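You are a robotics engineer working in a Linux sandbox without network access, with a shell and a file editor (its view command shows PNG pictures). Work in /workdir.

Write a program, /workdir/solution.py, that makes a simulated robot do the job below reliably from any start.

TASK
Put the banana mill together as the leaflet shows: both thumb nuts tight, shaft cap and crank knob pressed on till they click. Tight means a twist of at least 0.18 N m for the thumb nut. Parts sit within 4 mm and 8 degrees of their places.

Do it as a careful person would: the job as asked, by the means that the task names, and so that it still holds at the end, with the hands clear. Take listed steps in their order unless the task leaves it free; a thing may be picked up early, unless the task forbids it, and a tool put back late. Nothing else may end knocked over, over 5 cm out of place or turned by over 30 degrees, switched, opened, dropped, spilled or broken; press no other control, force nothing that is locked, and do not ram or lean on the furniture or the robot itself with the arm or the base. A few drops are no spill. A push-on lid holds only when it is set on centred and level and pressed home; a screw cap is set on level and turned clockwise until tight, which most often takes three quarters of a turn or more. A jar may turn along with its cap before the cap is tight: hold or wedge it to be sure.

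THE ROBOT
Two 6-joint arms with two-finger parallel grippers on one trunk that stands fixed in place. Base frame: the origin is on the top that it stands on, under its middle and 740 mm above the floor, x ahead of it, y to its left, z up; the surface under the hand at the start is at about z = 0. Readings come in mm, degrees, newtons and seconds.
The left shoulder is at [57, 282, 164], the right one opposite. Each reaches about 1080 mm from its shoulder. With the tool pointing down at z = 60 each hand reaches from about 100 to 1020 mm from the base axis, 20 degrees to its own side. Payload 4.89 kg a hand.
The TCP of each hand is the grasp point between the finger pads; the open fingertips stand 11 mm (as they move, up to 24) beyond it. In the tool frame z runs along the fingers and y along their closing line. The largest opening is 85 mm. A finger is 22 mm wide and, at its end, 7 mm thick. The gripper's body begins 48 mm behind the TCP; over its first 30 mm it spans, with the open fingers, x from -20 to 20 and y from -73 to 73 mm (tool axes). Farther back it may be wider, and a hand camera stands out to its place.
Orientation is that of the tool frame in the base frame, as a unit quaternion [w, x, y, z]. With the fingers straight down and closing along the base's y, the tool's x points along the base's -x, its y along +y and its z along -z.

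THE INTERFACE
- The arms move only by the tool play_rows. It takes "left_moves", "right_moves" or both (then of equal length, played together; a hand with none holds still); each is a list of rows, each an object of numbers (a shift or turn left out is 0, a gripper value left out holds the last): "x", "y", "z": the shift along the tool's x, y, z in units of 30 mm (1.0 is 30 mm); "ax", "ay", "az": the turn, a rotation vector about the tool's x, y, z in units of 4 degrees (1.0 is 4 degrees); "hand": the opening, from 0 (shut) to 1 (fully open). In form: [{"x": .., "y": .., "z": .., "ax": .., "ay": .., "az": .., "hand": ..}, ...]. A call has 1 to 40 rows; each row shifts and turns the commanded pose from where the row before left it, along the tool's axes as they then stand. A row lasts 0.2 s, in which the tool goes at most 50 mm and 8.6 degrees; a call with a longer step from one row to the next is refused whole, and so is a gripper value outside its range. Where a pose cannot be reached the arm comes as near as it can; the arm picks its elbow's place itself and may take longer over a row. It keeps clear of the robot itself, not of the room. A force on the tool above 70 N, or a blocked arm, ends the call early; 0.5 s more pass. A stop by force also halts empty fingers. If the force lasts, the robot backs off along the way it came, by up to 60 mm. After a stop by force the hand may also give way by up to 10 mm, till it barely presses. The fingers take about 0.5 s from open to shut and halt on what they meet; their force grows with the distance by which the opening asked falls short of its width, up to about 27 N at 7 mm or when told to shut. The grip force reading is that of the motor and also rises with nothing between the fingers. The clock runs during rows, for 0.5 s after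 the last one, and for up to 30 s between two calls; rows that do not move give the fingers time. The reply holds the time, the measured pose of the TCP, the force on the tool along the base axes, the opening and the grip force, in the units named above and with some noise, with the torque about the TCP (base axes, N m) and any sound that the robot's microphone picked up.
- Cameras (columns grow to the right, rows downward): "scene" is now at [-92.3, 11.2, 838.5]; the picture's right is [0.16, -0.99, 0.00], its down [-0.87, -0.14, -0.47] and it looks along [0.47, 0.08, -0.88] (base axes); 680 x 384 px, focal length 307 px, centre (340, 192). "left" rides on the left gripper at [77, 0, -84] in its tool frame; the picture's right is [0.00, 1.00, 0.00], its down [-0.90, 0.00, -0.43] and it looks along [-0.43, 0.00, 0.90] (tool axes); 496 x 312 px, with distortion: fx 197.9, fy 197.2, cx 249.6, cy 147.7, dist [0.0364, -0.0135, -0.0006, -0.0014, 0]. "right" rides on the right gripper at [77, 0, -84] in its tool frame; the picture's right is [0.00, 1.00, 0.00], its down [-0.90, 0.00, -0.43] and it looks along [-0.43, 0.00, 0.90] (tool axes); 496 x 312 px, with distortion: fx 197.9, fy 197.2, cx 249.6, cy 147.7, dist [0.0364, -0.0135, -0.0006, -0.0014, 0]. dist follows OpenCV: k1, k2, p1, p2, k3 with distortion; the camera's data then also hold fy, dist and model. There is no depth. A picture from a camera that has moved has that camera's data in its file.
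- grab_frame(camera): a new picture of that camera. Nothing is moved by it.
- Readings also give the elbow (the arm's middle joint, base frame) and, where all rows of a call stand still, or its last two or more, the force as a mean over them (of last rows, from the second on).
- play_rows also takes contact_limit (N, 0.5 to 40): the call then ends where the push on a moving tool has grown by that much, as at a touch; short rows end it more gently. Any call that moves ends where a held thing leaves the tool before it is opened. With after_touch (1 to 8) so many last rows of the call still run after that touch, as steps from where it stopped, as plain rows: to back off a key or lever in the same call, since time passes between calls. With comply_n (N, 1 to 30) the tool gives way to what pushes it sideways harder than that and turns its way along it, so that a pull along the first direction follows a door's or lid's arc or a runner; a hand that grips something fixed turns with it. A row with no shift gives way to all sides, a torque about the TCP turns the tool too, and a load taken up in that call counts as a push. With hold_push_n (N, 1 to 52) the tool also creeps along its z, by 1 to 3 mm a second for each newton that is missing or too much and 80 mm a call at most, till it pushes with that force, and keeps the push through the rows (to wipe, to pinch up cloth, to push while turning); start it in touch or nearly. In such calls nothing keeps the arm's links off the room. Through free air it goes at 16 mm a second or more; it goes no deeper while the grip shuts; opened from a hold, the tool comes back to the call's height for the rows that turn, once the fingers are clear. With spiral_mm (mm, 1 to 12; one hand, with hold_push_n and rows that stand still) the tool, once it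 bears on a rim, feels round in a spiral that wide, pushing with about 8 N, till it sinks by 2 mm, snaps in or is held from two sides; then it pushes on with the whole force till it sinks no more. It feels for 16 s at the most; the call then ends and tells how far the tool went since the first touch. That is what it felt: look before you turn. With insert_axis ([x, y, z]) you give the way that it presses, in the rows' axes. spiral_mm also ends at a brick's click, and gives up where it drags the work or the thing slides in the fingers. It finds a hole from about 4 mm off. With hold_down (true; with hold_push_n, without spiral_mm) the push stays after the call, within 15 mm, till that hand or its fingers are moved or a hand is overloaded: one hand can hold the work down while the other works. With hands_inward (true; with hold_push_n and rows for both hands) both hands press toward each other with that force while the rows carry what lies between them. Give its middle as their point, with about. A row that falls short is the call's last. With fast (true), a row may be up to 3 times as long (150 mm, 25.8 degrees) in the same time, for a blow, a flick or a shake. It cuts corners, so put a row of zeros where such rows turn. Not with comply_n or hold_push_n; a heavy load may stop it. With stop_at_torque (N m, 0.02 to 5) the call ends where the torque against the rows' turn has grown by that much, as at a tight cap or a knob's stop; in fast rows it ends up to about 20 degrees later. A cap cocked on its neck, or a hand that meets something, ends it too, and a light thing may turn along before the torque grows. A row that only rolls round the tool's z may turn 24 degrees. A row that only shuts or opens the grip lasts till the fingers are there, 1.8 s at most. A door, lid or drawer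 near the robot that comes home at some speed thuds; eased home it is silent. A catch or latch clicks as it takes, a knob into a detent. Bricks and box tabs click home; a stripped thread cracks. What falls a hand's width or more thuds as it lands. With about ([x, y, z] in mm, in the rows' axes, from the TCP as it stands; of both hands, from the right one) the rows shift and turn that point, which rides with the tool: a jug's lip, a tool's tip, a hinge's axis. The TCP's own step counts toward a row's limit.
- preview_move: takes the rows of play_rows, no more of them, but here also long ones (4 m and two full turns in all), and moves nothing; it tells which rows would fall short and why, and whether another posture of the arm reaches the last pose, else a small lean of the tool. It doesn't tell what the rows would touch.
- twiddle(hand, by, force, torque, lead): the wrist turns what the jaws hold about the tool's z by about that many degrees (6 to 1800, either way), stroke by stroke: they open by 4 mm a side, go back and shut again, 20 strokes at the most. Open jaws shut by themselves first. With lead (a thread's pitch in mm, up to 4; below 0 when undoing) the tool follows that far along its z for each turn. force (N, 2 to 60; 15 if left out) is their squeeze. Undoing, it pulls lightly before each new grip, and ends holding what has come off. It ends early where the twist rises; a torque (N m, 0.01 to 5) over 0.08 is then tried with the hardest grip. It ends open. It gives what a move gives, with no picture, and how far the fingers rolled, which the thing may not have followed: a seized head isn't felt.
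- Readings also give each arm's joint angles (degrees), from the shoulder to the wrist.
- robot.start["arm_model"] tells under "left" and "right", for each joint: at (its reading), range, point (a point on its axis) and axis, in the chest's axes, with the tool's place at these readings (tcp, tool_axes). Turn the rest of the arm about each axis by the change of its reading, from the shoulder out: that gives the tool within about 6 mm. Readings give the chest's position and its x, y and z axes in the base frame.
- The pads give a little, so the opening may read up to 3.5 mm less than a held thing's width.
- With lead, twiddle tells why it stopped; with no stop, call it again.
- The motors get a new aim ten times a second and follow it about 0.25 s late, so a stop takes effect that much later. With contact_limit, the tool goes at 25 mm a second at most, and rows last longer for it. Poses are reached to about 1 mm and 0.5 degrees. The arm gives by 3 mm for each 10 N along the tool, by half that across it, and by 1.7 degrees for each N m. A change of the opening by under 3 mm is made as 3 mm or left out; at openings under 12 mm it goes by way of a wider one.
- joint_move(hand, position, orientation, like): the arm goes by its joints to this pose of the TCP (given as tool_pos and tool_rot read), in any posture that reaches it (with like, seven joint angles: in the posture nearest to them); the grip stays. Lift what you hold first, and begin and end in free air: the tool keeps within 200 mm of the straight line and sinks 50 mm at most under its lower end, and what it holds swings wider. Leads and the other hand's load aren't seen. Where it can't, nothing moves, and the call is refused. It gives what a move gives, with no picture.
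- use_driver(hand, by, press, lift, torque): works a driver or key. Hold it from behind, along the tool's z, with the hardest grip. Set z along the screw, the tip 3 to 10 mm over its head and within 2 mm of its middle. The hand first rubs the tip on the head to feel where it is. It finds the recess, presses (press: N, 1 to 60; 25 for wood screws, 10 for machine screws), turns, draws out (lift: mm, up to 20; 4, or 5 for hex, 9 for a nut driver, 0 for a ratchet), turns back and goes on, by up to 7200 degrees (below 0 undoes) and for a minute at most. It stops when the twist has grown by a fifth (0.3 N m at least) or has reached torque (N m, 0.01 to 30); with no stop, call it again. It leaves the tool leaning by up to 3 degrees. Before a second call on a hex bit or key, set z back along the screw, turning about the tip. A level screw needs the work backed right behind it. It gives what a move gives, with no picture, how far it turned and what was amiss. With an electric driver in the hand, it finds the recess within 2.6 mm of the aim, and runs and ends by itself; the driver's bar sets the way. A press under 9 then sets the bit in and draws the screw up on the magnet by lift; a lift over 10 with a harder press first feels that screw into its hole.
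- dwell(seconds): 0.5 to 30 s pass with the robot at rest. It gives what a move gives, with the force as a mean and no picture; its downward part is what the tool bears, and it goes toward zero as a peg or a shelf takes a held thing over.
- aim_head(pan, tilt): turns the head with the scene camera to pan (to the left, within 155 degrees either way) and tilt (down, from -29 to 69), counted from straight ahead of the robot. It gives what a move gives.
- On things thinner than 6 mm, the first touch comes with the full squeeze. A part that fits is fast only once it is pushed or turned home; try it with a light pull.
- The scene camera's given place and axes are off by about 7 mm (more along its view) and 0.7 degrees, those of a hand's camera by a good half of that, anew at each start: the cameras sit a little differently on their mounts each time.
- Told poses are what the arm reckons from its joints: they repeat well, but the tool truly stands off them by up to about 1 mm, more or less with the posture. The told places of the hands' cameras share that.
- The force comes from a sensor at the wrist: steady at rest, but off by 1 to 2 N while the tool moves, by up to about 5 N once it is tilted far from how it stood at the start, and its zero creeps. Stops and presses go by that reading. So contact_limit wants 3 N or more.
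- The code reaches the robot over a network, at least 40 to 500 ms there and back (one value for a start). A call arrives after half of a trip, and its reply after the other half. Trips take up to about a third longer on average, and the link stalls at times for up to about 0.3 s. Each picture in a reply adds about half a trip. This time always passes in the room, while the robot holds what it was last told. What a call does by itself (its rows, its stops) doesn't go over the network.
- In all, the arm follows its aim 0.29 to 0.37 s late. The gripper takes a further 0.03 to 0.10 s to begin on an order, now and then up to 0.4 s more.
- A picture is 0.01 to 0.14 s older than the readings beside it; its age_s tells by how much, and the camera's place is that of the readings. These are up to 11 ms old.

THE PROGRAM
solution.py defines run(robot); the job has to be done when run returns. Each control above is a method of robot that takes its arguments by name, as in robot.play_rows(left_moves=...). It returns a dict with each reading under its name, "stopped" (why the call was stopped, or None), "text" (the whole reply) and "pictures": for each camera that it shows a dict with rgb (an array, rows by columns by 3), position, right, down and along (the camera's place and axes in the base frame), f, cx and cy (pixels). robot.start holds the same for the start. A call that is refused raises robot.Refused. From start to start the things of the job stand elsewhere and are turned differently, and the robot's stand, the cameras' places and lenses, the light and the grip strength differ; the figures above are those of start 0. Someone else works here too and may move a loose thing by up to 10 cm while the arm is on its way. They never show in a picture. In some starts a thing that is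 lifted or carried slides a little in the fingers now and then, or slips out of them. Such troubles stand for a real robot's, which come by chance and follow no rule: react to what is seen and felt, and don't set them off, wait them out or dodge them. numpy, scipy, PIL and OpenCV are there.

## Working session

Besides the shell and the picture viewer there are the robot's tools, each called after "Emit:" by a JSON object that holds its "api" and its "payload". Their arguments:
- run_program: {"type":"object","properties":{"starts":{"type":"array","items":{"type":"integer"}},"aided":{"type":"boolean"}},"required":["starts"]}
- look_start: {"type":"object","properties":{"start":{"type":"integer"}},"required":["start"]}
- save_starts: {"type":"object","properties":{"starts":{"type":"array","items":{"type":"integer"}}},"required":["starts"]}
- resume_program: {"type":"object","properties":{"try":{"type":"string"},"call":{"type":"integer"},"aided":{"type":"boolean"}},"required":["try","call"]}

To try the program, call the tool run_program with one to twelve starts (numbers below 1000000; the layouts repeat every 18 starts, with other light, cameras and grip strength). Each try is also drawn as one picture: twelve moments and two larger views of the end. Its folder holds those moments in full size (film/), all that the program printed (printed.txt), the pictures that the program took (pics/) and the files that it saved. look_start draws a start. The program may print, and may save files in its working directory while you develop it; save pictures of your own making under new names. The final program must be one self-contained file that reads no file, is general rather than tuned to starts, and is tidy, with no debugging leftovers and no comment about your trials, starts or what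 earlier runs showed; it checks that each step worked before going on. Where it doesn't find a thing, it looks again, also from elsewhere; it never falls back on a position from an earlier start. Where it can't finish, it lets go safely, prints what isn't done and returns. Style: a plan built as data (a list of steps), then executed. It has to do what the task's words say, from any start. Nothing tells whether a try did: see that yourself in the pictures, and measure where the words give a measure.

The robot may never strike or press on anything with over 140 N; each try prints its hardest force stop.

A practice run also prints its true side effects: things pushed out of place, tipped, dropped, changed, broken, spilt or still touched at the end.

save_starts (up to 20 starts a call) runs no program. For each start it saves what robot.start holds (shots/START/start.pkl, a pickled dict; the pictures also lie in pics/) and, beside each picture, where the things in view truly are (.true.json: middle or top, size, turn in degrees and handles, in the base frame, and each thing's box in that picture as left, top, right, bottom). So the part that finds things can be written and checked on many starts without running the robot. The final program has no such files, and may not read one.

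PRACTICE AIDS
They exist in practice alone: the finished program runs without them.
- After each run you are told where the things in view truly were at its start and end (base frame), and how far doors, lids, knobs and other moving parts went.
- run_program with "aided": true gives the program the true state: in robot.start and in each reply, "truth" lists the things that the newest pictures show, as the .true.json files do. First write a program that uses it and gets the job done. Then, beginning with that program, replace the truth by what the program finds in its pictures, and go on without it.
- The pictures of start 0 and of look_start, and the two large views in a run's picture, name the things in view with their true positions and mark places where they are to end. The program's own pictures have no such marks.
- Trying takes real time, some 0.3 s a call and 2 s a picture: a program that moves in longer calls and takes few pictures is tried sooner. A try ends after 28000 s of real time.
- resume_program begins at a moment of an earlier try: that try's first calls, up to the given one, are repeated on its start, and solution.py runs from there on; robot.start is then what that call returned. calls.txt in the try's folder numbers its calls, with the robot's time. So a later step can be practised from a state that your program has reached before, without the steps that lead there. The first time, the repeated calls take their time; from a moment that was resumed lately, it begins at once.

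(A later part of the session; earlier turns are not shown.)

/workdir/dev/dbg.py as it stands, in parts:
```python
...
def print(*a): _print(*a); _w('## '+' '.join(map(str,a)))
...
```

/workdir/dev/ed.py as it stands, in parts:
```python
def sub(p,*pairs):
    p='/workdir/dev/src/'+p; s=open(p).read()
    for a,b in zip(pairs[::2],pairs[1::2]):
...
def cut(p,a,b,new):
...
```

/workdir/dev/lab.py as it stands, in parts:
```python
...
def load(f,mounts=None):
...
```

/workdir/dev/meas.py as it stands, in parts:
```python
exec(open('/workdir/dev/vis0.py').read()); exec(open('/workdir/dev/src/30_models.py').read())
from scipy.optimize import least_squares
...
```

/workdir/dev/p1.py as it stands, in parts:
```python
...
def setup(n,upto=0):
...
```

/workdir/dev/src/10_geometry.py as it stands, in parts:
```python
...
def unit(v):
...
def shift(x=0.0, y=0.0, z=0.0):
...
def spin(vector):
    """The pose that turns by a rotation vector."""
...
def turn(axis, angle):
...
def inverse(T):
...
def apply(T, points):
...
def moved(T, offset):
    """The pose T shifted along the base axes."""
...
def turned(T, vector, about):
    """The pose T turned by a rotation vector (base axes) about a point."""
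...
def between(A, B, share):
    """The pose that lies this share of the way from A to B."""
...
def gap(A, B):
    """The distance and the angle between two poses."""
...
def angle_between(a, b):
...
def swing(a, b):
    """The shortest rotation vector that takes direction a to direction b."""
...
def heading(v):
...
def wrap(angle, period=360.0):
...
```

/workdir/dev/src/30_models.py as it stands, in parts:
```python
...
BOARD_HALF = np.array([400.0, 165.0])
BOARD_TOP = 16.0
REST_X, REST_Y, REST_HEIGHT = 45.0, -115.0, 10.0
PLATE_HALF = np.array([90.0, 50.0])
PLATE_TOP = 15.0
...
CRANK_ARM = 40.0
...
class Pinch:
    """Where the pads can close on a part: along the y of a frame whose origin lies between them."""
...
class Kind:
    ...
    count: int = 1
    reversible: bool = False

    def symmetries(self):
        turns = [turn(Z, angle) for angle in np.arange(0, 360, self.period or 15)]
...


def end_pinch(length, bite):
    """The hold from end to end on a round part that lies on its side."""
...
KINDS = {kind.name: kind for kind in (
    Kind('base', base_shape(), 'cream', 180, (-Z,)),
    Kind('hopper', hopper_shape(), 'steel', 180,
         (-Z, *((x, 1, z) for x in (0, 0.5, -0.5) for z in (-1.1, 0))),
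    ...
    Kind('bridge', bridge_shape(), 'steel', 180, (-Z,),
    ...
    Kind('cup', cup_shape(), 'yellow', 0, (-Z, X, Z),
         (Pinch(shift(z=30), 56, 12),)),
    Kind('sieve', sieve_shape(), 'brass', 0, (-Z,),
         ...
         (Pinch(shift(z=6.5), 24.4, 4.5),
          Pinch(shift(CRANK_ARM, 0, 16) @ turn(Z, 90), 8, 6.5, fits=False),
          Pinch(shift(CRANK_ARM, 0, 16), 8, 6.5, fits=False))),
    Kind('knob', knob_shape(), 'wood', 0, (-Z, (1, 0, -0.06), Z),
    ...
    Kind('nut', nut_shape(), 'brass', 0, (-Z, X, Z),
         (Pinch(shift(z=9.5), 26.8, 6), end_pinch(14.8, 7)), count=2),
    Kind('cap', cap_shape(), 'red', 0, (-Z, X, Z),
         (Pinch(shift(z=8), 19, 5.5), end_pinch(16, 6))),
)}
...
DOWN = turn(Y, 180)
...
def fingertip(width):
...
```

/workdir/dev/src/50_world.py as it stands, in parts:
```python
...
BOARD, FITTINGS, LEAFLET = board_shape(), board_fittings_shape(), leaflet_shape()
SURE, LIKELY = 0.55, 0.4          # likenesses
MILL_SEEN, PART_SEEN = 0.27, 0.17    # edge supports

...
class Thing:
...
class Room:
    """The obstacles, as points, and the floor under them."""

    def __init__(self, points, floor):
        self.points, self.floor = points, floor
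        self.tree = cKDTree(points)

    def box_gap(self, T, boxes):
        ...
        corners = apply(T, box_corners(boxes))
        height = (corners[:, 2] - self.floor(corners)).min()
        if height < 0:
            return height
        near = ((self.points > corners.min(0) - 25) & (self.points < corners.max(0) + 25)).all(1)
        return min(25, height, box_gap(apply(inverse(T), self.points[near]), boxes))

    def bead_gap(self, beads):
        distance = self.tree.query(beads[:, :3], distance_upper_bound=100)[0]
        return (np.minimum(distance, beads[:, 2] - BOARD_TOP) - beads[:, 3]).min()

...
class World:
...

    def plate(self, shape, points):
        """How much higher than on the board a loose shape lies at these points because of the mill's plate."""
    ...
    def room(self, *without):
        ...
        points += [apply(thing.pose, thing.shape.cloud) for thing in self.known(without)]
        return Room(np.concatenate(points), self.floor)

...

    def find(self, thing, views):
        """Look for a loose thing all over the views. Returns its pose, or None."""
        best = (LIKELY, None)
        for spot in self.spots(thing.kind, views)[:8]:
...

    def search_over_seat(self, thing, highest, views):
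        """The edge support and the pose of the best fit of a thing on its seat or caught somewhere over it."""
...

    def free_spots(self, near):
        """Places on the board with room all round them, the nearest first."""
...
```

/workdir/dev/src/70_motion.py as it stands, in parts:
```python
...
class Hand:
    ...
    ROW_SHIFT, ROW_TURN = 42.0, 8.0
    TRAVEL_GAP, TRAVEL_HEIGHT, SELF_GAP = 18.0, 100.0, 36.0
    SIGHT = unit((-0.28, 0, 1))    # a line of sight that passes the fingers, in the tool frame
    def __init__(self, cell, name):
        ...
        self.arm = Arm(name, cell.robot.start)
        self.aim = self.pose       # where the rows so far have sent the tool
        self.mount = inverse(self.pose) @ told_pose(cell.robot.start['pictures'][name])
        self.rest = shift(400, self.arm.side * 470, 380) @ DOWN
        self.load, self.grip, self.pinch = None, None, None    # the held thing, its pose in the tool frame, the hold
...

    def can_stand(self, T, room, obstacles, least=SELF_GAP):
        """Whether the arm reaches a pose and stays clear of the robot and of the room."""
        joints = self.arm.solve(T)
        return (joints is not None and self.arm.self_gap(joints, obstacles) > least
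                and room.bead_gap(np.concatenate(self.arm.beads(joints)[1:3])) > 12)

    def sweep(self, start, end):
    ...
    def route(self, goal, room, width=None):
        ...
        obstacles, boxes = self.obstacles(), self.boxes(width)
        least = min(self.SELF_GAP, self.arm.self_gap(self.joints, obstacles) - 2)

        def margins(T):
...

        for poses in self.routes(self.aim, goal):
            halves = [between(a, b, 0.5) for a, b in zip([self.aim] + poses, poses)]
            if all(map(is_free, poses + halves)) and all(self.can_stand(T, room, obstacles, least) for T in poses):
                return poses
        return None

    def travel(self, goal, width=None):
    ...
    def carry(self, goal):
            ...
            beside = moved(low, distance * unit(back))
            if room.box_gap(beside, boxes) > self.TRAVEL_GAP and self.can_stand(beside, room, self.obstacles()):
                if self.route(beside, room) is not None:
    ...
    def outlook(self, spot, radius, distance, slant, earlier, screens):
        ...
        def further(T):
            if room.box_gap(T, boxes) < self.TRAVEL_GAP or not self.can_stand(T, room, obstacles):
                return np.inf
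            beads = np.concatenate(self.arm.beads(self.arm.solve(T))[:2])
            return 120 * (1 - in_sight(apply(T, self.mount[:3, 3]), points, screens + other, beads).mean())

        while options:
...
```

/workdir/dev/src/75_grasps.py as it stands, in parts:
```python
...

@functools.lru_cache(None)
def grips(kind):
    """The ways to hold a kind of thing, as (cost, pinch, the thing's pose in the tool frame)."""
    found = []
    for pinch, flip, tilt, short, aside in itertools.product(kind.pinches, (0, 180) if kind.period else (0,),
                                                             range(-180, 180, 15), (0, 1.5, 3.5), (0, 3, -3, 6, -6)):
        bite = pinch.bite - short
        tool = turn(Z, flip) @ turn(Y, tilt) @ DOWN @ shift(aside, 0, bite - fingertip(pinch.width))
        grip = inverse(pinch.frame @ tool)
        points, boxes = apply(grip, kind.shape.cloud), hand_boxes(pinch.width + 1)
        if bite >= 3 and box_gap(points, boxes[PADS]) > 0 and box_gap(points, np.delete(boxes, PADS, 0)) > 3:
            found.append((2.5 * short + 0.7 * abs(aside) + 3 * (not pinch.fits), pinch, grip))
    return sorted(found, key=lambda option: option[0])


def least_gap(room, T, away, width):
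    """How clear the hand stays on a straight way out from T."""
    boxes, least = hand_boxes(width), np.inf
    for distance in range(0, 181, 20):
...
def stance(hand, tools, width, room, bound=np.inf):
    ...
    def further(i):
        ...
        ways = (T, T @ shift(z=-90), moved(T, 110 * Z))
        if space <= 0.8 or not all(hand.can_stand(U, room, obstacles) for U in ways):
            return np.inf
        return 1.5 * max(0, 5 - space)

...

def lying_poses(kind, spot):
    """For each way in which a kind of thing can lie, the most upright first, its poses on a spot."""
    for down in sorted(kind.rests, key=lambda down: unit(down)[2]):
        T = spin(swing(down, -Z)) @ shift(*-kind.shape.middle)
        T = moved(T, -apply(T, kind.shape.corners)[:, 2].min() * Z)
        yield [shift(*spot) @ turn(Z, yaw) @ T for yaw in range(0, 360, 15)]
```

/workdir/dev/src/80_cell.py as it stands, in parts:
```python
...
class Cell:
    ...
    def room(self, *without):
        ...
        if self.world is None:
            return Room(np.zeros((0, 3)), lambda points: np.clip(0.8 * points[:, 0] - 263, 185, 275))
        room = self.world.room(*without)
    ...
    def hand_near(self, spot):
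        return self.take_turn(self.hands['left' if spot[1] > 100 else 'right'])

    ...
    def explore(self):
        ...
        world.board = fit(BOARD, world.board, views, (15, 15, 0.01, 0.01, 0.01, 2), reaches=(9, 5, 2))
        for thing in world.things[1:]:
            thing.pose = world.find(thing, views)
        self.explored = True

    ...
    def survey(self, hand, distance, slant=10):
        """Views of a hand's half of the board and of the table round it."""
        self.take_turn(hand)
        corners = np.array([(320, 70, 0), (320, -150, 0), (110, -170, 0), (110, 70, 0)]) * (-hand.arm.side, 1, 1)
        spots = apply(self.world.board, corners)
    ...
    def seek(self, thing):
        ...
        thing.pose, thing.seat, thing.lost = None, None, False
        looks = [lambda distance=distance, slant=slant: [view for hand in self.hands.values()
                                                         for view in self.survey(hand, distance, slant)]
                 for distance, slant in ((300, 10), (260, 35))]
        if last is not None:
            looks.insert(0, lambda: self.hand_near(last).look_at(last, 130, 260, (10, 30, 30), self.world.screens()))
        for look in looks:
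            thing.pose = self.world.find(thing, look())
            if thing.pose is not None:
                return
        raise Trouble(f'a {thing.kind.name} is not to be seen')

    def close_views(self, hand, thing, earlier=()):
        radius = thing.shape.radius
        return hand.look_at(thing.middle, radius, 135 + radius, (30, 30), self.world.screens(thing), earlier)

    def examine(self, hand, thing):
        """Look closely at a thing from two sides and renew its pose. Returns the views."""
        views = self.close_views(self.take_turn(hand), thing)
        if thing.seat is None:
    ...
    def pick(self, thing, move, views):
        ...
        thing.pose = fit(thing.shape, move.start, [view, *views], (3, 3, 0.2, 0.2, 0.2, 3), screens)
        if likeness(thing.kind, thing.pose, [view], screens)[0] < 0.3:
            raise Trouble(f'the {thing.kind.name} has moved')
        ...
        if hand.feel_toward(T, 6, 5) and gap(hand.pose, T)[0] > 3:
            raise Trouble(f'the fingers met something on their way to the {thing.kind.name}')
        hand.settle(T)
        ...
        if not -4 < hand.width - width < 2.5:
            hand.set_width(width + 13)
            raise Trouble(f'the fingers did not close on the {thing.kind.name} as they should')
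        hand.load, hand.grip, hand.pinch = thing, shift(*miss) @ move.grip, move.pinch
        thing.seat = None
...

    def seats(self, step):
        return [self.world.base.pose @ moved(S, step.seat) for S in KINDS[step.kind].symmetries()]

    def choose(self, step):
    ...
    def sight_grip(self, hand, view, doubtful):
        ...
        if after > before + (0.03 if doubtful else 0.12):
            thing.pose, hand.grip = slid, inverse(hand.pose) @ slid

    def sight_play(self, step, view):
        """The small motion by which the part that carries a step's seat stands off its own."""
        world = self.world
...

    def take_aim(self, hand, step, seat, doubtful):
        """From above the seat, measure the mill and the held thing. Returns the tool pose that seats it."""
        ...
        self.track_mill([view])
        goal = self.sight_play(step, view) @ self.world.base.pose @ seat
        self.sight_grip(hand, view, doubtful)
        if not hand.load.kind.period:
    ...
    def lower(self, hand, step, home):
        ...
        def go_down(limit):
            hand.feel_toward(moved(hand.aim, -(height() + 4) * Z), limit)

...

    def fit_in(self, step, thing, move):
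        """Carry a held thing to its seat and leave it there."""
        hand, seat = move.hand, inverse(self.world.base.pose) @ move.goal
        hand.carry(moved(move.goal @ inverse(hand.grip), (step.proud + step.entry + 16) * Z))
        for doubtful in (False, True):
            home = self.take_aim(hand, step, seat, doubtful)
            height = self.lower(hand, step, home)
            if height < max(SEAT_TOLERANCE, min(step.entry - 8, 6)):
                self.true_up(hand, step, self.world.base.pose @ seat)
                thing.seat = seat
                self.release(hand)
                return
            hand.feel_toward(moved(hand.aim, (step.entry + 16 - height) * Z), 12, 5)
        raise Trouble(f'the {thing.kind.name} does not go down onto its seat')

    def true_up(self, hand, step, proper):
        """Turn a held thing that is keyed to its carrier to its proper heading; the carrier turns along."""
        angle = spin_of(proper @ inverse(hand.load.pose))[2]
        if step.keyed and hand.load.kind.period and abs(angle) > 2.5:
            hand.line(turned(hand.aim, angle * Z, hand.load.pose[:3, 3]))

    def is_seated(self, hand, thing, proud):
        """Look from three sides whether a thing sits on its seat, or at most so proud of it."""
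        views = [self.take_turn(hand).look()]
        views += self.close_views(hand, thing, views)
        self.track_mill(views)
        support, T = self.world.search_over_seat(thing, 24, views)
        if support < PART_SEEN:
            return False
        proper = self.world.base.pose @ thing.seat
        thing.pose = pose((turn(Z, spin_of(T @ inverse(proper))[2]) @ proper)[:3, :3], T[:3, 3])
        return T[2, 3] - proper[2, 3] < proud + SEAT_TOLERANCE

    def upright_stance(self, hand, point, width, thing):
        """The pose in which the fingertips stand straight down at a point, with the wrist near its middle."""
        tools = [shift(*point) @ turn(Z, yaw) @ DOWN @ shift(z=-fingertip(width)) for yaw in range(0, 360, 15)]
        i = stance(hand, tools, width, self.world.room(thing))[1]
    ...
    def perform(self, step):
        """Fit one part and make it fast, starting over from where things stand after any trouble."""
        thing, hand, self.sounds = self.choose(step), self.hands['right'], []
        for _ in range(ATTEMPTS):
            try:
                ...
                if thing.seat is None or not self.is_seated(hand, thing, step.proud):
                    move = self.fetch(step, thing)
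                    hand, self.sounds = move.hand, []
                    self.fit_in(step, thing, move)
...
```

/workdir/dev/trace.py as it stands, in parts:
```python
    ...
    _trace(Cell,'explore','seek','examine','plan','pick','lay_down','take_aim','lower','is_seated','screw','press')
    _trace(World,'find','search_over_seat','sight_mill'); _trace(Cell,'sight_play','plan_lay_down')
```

```bash
cd /workdir/dev; cp -r src /tmp/src_018; cat > /tmp/e.py <<'E'
import sys; sys.path.insert(0,'/workdir/dev')
from ed import *
sub('30_models.py',
"BOARD_TOP = 16.0\n","BOARD_TOP = 16.0\nWALL_ASIDE, WALL_BEHIND = 730.0, 368.0    # the free room, from the board's middle\n",
"    reversible: bool = False\n","    reversible: bool = False\n    tipping: float = 0     # let go with this much lean, it still falls upright\n",
"(Pinch(shift(z=30), 56, 12),)),","(Pinch(shift(z=30), 56, 12),), tipping=30),",
"""          Pinch(shift(CRANK_ARM, 0, 16) @ turn(Z, 90), 8, 6.5, fits=False),
          Pinch(shift(CRANK_ARM, 0, 16), 8, 6.5, fits=False))),""",
"""          Pinch(shift(CRANK_ARM, 0, 16), 8, 6, fits=False),
          *(Pinch(shift(CRANK_ARM, 0, z) @ turn(Z, 90), 8, 6, fits=False) for z in (16, 20))), tipping=30),""",
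"end_pinch(14.8, 7)), count=2),","end_pinch(14.8, 7)), count=2, tipping=15),",
"end_pinch(16, 6))),","end_pinch(16, 6)), tipping=15),",
"Pinch(shift(z=8), 19, 5.5)","Pinch(shift(z=8), 19, 6)",
)
sub('50_world.py',
"SURE, LIKELY = 0.55, 0.4          # likenesses\nMILL_SEEN, PART_SEEN = 0.27, 0.17    # edge supports",
"SURE, LIKELY, UNLIKE = 0.6, 0.4, 0.25    # likenesses\nMILL_SEEN, PART_SEEN = 0.27, 0.17        # edge supports",
'''    """The obstacles, as points, and the floor under them."""

    def __init__(self, points, floor):
        self.points, self.floor = points, floor''','''    """The obstacles, as points, with the height of the floor and the distance to the walls at any place."""

    def __init__(self, points, floor, walls):
        self.points, self.floor, self.walls = points, floor, walls''',
'''        height = (corners[:, 2] - self.floor(corners)).min()
        if height < 0:
            return height''','''        space = np.minimum(corners[:, 2] - self.floor(corners), self.walls(corners)).min()
        if space < 0:
            return space''',
"return min(25, height, box_gap","return min(25, space, box_gap",
'''        distance = self.tree.query(beads[:, :3], distance_upper_bound=100)[0]
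''','''        distance = np.minimum(self.tree.query(beads[:, :3], distance_upper_bound=100)[0], self.walls(beads[:, :3]))
''',
'''    def plate(self, shape''','''    def walls(self, points):
        x, y, _ = apply(inverse(self.board), points).T
        return np.minimum(WALL_ASIDE - abs(x), WALL_BEHIND - y)

    def plate(self, shape''',
"Room(np.concatenate(points), self.floor)","Room(np.concatenate(points), self.floor, self.walls)",
'''    def find(self, thing, views):
        """Look for a loose thing all over the views. Returns its pose, or None."""
        best = (LIKELY, None)''','''    def find(self, thing, views, least=LIKELY):
        """Look for a loose thing all over the views. Returns its pose, or None."""
        best = (least, None)''',
'''    def search_over_seat(''','''    def find_parts(self, views):
        """Look for all parts; the sure matches come first, so that no doubtful one takes their place."""
        for least, things in ((SURE, self.things), (LIKELY, self.things[::-1])):
            for thing in things:
                if thing.pose is None:
                    thing.pose = self.find(thing, views, least)

    def search_over_seat(''',
'''    def free_spots(''','''    def sight_play(self, thing, views, turns=(0,), spread=1):
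        """Renew the pose of a seated thing that has a little play, and may have turned by one of these angles."""
        proper, screens = self.base.pose @ thing.seat, self.screens(thing)
        origin, angle = proper[:3, 3], heading(thing.pose[:3, 0]) - heading(proper[:3, 0])

        def attempt(more):
            T = fit(thing.shape, turned(proper, (angle + more) * Z, origin), views,
                    (0.5, 0.5, 0.01, 0.01, 0.01, spread), screens, shift(*origin), (4, 2))
            return edge_support((view, thing.shape, T, screens) for view in views) - 0.02 * bool(more), T

        thing.pose = max(map(attempt, turns), key=lambda found: found[0])[1]

    def free_spots(''',
)
sub('70_motion.py',
"TRAVEL_GAP, TRAVEL_HEIGHT, SELF_GAP = 18.0, 100.0, 36.0","TRAVEL_GAP, TRAVEL_HEIGHT, SELF_GAP, ARM_GAP = 18.0, 100.0, 36.0, 14.0",
"self.rest = shift(400, self.arm.side * 470, 380) @ DOWN","self.rest = shift(400, 20 + self.arm.side * 450, 380) @ DOWN\n        self.failures = []         # tool poses that were tried in vain",
'''    def can_stand(self, T, room, obstacles, least=SELF_GAP):
        """Whether the arm reaches a pose and stays clear of the robot and of the room."""
        joints = self.arm.solve(T)
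        return (joints is not None and self.arm.self_gap(joints, obstacles) > least
                and room.bead_gap(np.concatenate(self.arm.beads(joints)[1:3])) > 12)
''','''    def slack(self, T, room, obstacles):
        """By how much the arm at a pose stays clearer of the robot and of the room than it has to."""
        joints = self.arm.solve(T)
        if joints is None:
            return -np.inf
        return min(self.arm.self_gap(joints, obstacles) - self.SELF_GAP,
                   room.bead_gap(np.concatenate(self.arm.beads(joints)[1:3])) - self.ARM_GAP)

    def dislike(self, T):
        """The cost of trying a pose like those that have failed."""
        return 25 * sum(distance < 15 and angle < 20 for distance, angle in (gap(T, U) for U in self.failures))
''',
"        least = min(self.SELF_GAP, self.arm.self_gap(self.joints, obstacles) - 2)\n","        least = np.clip(self.slack(self.aim, room, obstacles) - 2, -30, 0)\n",
'''        for poses in self.routes(self.aim, goal):
            halves = [between(a, b, 0.5) for a, b in zip([self.aim] + poses, poses)]
            if all(map(is_free, poses + halves)) and all(self.can_stand(T, room, obstacles, least) for T in poses):
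                return poses
        return None
''','''        for tighter in (0, 8):
            for poses in self.routes(self.aim, goal):
                halves = [between(a, b, 0.5) for a, b in zip([self.aim] + poses, poses)]
                if all(map(is_free, poses + halves)) and all(self.slack(T, room, obstacles) > least - tighter
                                                             for T in poses):
                    return poses
        return None
''',
'''            self.aim = self.pose
            raise Trouble(f'the {self.name} hand did not arrive''','''            self.aim = self.pose
            self.failures.append(goal)
            raise Trouble(f'the {self.name} hand did not arrive''',
"self.can_stand(beside, room, self.obstacles()):","self.slack(beside, room, self.obstacles()) > 0:",
"or not self.can_stand(T, room, obstacles):","or self.slack(T, room, obstacles) < 8:",
"            return 120 * (1 - in_sight(apply(T, self.mount[:3, 3]), points, screens + other, beads).mean())\n",
"            shown = in_sight(apply(T, self.mount[:3, 3]), points, screens + other, beads).mean()\n            return 120 * (1 - shown) + self.dislike(T)\n",
)
cut('75_grasps.py','@functools.lru_cache','def least_gap','''@functools.lru_cache(None)
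def grips(kind):
    """The ways to hold a kind of thing, as (cost, pinch, the thing's pose in the tool frame)."""
    found = []
    for pinch, flip, tilt, short, aside in itertools.product(
            kind.pinches, (0, 180) if kind.period else (0,), range(-180, 180, 15), (0, 1.5, 3), (0, 4, -4, 8, -8)):
        bite = pinch.bite - short
        tool = turn(Z, flip) @ turn(Y, tilt) @ DOWN @ shift(aside, 0, bite - fingertip(pinch.width))
        grip = inverse(pinch.frame @ tool)
        points = apply(grip, kind.shape.cloud)
        shut, ajar = hand_boxes(pinch.width + 1), hand_boxes(pinch.width + LEAST_MARGIN)
        if bite >= 3 and box_gap(points, shut[PADS]) > 0 and box_gap(points, np.delete(shut, PADS, 0)) > 3:
            tight = max(0, 2.5 - box_gap(points, ajar[PADS]))
            found.append((2.5 * short + 0.7 * abs(aside) + 3 * (not pinch.fits) + 8 * tight, pinch, grip))
    return sorted(found, key=lambda option: option[0])


''')
sub('75_grasps.py',
"not all(hand.can_stand(U, room, obstacles) for U in ways):","any(hand.slack(U, room, obstacles) < 0 for U in ways):",
"return 1.5 * max(0, 5 - space)","return 1.5 * max(0, 5 - space) + hand.dislike(T)")
cut('75_grasps.py','def lying_poses',None,'''def lying_poses(kind, spot):
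    """For each way in which a kind of thing can be left, the most upright first, its poses on a spot."""
    ways = [[down] for down in sorted(kind.rests, key=lambda down: unit(down)[2])]
    if kind.tipping:
        ways.insert(1, [apply(turn(axis, kind.tipping), -Z) for axis in (X, -X, Y, -Y)])
    for downs in ways:
        attitudes = [spin(swing(down, -Z)) @ shift(*-kind.shape.middle) for down in downs]
        resting = [moved(T, -apply(T, kind.shape.corners)[:, 2].min() * Z) for T in attitudes]
        yield [shift(*spot) @ turn(Z, yaw) @ T for T in resting for yaw in range(0, 360, 15)]
''')
sub('80_cell.py',
"lambda points: np.clip(0.8 * points[:, 0] - 263, 185, 275))","lambda points: np.clip(0.8 * points[:, 0] - 263, 185, 275),\n                        lambda points: np.inf)",
"        return self.take_turn(self.hands['left' if spot[1] > 100 else 'right'])","        return self.hands['left' if spot[1] > 100 else 'right']",
"""        for thing in world.things[1:]:
            thing.pose = world.find(thing, views)
""","        world.find_parts(views)\n",
"""        looks = [lambda distance=distance, slant=slant: [view for hand in self.hands.values()
                                                         for view in self.survey(hand, distance, slant)]
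                 for distance, slant in ((300, 10), (260, 35))]
        if last is not None:
            looks.insert(0, lambda: self.hand_near(last).look_at(last, 130, 260, (10, 30, 30), self.world.screens()))
        for look in looks:
            thing.pose = self.world.find(thing, look())
            if thing.pose is not None:
                return
        raise Trouble(f'a {thing.kind.name} is not to be seen')
""","""
        def looks():
            if last is not None:
                yield self.take_turn(self.hand_near(last)).look_at(last, 130, 260, (10, 30, 30), self.world.screens())
            for distance, slant in ((300, 10), (260, 35)):
                yield [view for hand in self.hands.values() for view in self.survey(hand, distance, slant)]

        for views in looks():
            thing.pose = self.world.find(thing, views)
            if thing.pose is not None:
                return
        raise Trouble(f'a {thing.kind.name} is not to be seen')
""",
"""        return hand.look_at(thing.middle, radius, 135 + radius, (30, 30), self.world.screens(thing), earlier)""",
"""        self.take_turn(hand)
        return hand.look_at(thing.middle, radius, 135 + radius, (30, 30), self.world.screens(thing), earlier)""",
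"self.close_views(self.take_turn(hand), thing)","self.close_views(hand, thing)",
"[view], screens)[0] < 0.3:","[view], screens)[0] < UNLIKE:",
"""            raise Trouble(f'the fingers met""","""            hand.failures.append(T)
            raise Trouble(f'the fingers met""",
"""            hand.set_width(width + 13)
            raise Trouble(f'the fingers did not""","""            hand.set_width(width + 13)
            hand.failures.append(T)
            raise Trouble(f'the fingers did not""",
'''    def seats(self, step):
        return [self.world.base.pose @ moved(S, step.seat) for S in KINDS[step.kind].symmetries()]
''','''    def carrier(self, step):
        return next(thing for thing in self.world.mill() if thing.kind.name == step.carrier)

    def seat_frame(self, step):
        """The mill's frame, moved along with the play of the part that carries a step's seat."""
        mill, carrier = self.world.base.pose, self.carrier(step)
        if carrier.seat is None:
            return mill
        followed = carrier.pose @ inverse(carrier.seat)
        return levelled(followed if step.keyed else pose(mill[:3, :3], followed[:3, 3]))

    def seats(self, step):
        frame = self.seat_frame(step)
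        return [frame @ moved(S, step.seat) for S in KINDS[step.kind].symmetries()]

    def examine_carrier(self, step):
        """Look closely how the part that carries a step's seat is turned."""
        carrier = self.carrier(step)
        views = self.close_views(self.hand_near(carrier.middle), carrier)
        self.track_mill(views)
        self.world.sight_play(carrier, views, wrap(np.arange(0, carrier.kind.period, 8), carrier.kind.period), 4)
''',
"""            thing.pose, hand.grip = slid, inverse(hand.pose) @ slid
""","""            thing.pose, hand.grip = slid, inverse(hand.pose) @ slid
        if max(before, after) < UNLIKE:
            raise Trouble(f'the {thing.kind.name} does not lie in the fingers as it should')
""",
"""        goal = self.sight_play(step, view) @ self.world.base.pose @ seat
""","""        if self.carrier(step) is not self.world.base:
            self.world.sight_play(self.carrier(step), [view])
        goal = self.seat_frame(step) @ seat
""",
"-(height() + 4) * Z), limit)","-(height() + 7) * Z), limit)",
"""        thing, hand, self.sounds = self.choose(step), self.hands['right'], []
""","""        thing, hand, self.sounds = self.choose(step), self.hand_near(self.world.base.middle), []
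""",
"""                    move = self.fetch(step, thing)
""","""                    if step.keyed:
                        self.examine_carrier(step)
                    move = self.fetch(step, thing)
""",
)
cut('80_cell.py','    def sight_play','    def take_aim','')
cut('80_cell.py','    def fit_in','    def is_seated','''    def fit_in(self, step, thing, move):
        """Carry a held thing to its seat and leave it there."""
        hand, seat = move.hand, inverse(self.seat_frame(step)) @ move.goal
        hand.carry(moved(move.goal @ inverse(hand.grip), (step.proud + step.entry + 16) * Z))
        for doubtful in (False,) if step.keyed else (False, True):
            home = self.take_aim(hand, step, seat, doubtful)
            height = self.lower(hand, step, home)
            lowest = -4 - 0.1 * np.linalg.norm(hand.pinch.frame[:2, 3])
            if lowest < height < np.clip(step.entry - 8, SEAT_TOLERANCE, 6):
                thing.seat = turn(Z, self.true_up(hand, step)) @ seat if step.keyed else seat
                self.release(hand)
                return
            hand.feel_toward(moved(hand.aim, (step.entry + 16 - height) * Z), 12, 5)
        raise Trouble(f'the {thing.kind.name} does not go down onto its seat')

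    def true_up(self, hand, step):
        """Swing a held thing round the shaft, and its carrier with it, till the crank points along the mill.

        Returns the angle by which it still stands off.
        """
        mill, carrier = self.world.base.pose, self.carrier(step)

        def angle():
            return heading(apply(inverse(mill) @ hand.load.pose, (CRANK_ARM - step.seat[0]) * X))

        before = angle()
        if abs(before) > 2.5:
            turns = np.linspace(0, -before, 2 + int(abs(before) / 4))
            poses = [turned(hand.aim, share * Z, mill[:3, 3]) for share in turns]
            room, obstacles = self.room(hand.load), hand.obstacles()
            poses = list(itertools.takewhile(lambda T: hand.slack(T, room, obstacles) > -8, poses))
            hand.play(poses + poses[-1:], contact_limit=10)
            carrier.pose = turned(carrier.pose, (angle() - before) * Z, mill[:3, 3])
        return angle()

''')
E
python /tmp/e.py && sed -i "s/_trace(World,'find','search_over_seat','sight_mill'); _trace(Cell,'sight_play','plan_lay_down')/_trace(World,'find','search_over_seat','sight_mill'); _trace(Cell,'examine_carrier','true_up','plan_lay_down')/" trace.py && grep -n "can_stand" src/*; cat > p2.py <<'E'
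exec(open('/workdir/dev/p1.py').read().split("if __name__=='__main__':\n    F,c")[0])
exec(open('/workdir/dev/trace.py').read().split("_out=")[0])
def settle(t):
    down=t.pose[:3,:3].T@-Z
    if 5<angle_between(down,-Z)<35:
        T=turned(t.pose,swing(t.pose[:3,2],Z),t.middle); t.pose=moved(T,(16-apply(T,t.shape.corners)[:,2].min())*Z)
def chain(c,st,t):
    out=[]
    for _ in range(4):
        m=c.plan(t,c.seats(st),True)
        if m: return out+[_short(m)[0]+_short(m).split('/',1)[1]],m
        m=c.plan_lay_down(t)
        if m is None: break
        out.append('LAY '+_short(m)[0]+_short(m).split('/',1)[1]+'/t%.0f'%angle_between(m.goal[:3,2],Z)); t.pose=m.goal; settle(t)
    return out+['FAIL'],None
if __name__=='__main__':
  for n in map(int,sys.argv[1:]):
    F,c,W=setup(n); line=[]
    for t in named_caps(W) if 0 else [t for t in W.things if t.kind.name=='cap' and t.pose[2,2]<0]: t.pose=shift(*t.middle[:2],t.middle[2]-8)
    for st in PLAN:
        t=c.choose(st); o,m=chain(c,st,t)
        if len(o)>1 or m is None or m.cost>25: line.append(st.kind+': '+' '.join(o))
        t.seat=inverse(W.base.pose)@m.goal if m else shift(*st.seat); t.pose=W.base.pose@t.seat
    print(n,' | '.join(line),flush=True)
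E
export OMP_NUM_THREADS=1 OPENBLAS_NUM_THREADS=1; (timeout 570 python p2.py 0 1 2 3 4 5 6 7 8 > /tmp/pa.txt 2>&1 &); timeout 570 python p2.py 9 10 11 12 13 14 15 16 17 > /tmp/pb.txt 2>&1; sleep 5; cat /tmp/pa.txt /tmp/pb.txt
```

```text
0 cup: lw56/c27.2/tilt45>45 | crank: LAY rw8/c12.4/tilt3>0/t0 lw24.4/c14.5/tilt0>0 | knob: lw23/c36.7/tilt57>30
1 nut: rw26.8/c43.6/tilt30>60 | knob: LAY rw32/c9.4/tilt2>3/t87 LAY rw32/c9.6/tilt3>3/t87 rw23/c38.7/tilt42>45
2 crank: LAY lw8/c34.5/tilt6>60/t30 lw24.4/c36.1/tilt30>30 | knob: rw23/c40.4/tilt41>45
3 crank: LAY lw8/c13.0/tilt18>15/t0 lw24.4/c35.8/tilt30>30 | knob: LAY rw32/c10.6/tilt4>3/t87 lw23/c40.6/tilt27>60
4 sieve: LAY lw12/c36.5/tilt39>60/t0 lw12/c0.1/tilt0>0 | crank: LAY rw8/c35.2/tilt6>60/t30 rw24.4/c16.2/tilt0>0 | knob: LAY rw32/c10.1/tilt3>3/t87 rw23/c40.4/tilt27>60
5 nut: LAY rw26.8/c51.8/tilt50>30/t90 rw26.8/c40.8/tilt60>30 | knob: rw23/c36.0/tilt57>30
6 crank: LAY lw8/c3.7/tilt0>0/t0 lw24.4/c25.6/tilt15>15 | knob: rw23/c39.0/tilt55>30
7 cup: lw56/c30.1/tilt30>30 | nut: rw26.8/c45.0/tilt30>60 | knob: rw23/c36.8/tilt57>30
9 knob: lw23/c39.0/tilt41>45
10 knob: lw23/c43.1/tilt26>60
11 knob: LAY rw32/c17.4/tilt15>3/t87 rw23/c40.3/tilt27>60
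12 nut: LAY lw26.8/c75.0/tilt61>30/t90 rw26.8/c52.2/tilt47>45 | knob: rw23/c40.9/tilt27>60
13 nut: LAY rw26.8/c52.5/tilt60>30/t90 rw26.8/c45.5/tilt45>45 | knob: LAY lw23/c18.0/tilt5>3/t87 lw23/c38.8/tilt57>30
14 sleeve: FAIL | knob: rw23/c35.7/tilt56>30
15 knob: rw23/c39.9/tilt26>60
16 knob: rw23/c37.7/tilt39>45
17 sieve: LAY lw12/c36.4/tilt42>60/t0 lw12/c0.1/tilt0>0 | knob: rw23/c53.7/tilt30>60
```

```bash
cd /workdir/dev; ls; wc -l src/*; cat /tmp/pa.txt; ps aux | grep python | head
```

```text
aided.py
c4.py
c5.py
c6.py
calib0.py
calib1.py
calib2.py
calib3.py
col.pkl
col.py
col2.py
d1.py
d2.py
d3.py
dbg.py
e1.py
e2.py
e3.py
e4.py
e5.py
e6.py
e7.py
e8.py
e9.py
ed.py
err0.pkl
err1.pkl
err2.pkl
explib.py
f0.txt
f8.txt
fake.py
found0.pkl
found1.pkl
found10.pkl
found11.pkl
found12.pkl
found13.pkl
found14.pkl
found15.pkl
found16.pkl
found17.pkl
found2.pkl
found3.pkl
found4.pkl
found5.pkl
found6.pkl
found7.pkl
found8.pkl
found9.pkl
hand0.py
lab.py
meas.py
mk.sh
mkd.sh
mont.py
mount0.pkl
mounts.pkl
o1.txt
o2.txt
ortho.py
p1.py
p2.py
parts0.py
phys.py
rep.py
resnap.py
src
st.py
t1.py
t2.py
t_arm.py
tmp_over.py
trace.py
truth0.pkl
v1.py
v2.py
v3.py
v4.py
v5.py
v6.py
vis0.py
viz.py
why.py
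  111 src/10_geometry.py
  116 src/20_shape.py
  199 src/30_models.py
  246 src/40_vision.py
  264 src/50_world.py
  111 src/60_arm.py
  291 src/70_motion.py
  104 src/75_grasps.py
  437 src/80_cell.py
   54 src/90_plan.py
 1933 total
0 cup: lw56/c27.2/tilt45>45 | crank: LAY rw8/c12.4/tilt3>0/t0 lw24.4/c14.5/tilt0>0 | knob: lw23/c36.7/tilt57>30
1 nut: rw26.8/c43.6/tilt30>60 | knob: LAY rw32/c9.4/tilt2>3/t87 LAY rw32/c9.6/tilt3>3/t87 rw23/c38.7/tilt42>45
2 crank: LAY lw8/c34.5/tilt6>60/t30 lw24.4/c36.1/tilt30>30 | knob: rw23/c40.4/tilt41>45
3 crank: LAY lw8/c13.0/tilt18>15/t0 lw24.4/c35.8/tilt30>30 | knob: LAY rw32/c10.6/tilt4>3/t87 lw23/c40.6/tilt27>60
4 sieve: LAY lw12/c36.5/tilt39>60/t0 lw12/c0.1/tilt0>0 | crank: LAY rw8/c35.2/tilt6>60/t30 rw24.4/c16.2/tilt0>0 | knob: LAY rw32/c10.1/tilt3>3/t87 rw23/c40.4/tilt27>60
5 nut: LAY rw26.8/c51.8/tilt50>30/t90 rw26.8/c40.8/tilt60>30 | knob: rw23/c36.0/tilt57>30
6 crank: LAY lw8/c3.7/tilt0>0/t0 lw24.4/c25.6/tilt15>15 | knob: rw23/c39.0/tilt55>30
7 cup: lw56/c30.1/tilt30>30 | nut: rw26.8/c45.0/tilt30>60 | knob: rw23/c36.8/tilt57>30
8 crank: rw24.4/c27.7/tilt16>15 | knob: LAY lw32/c26.7/tilt30>3/t87 lw23/c42.0/tilt27>60
agent     5637  0.0  0.0   4320  2676 ?        S    09:51   0:00 grep python
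```

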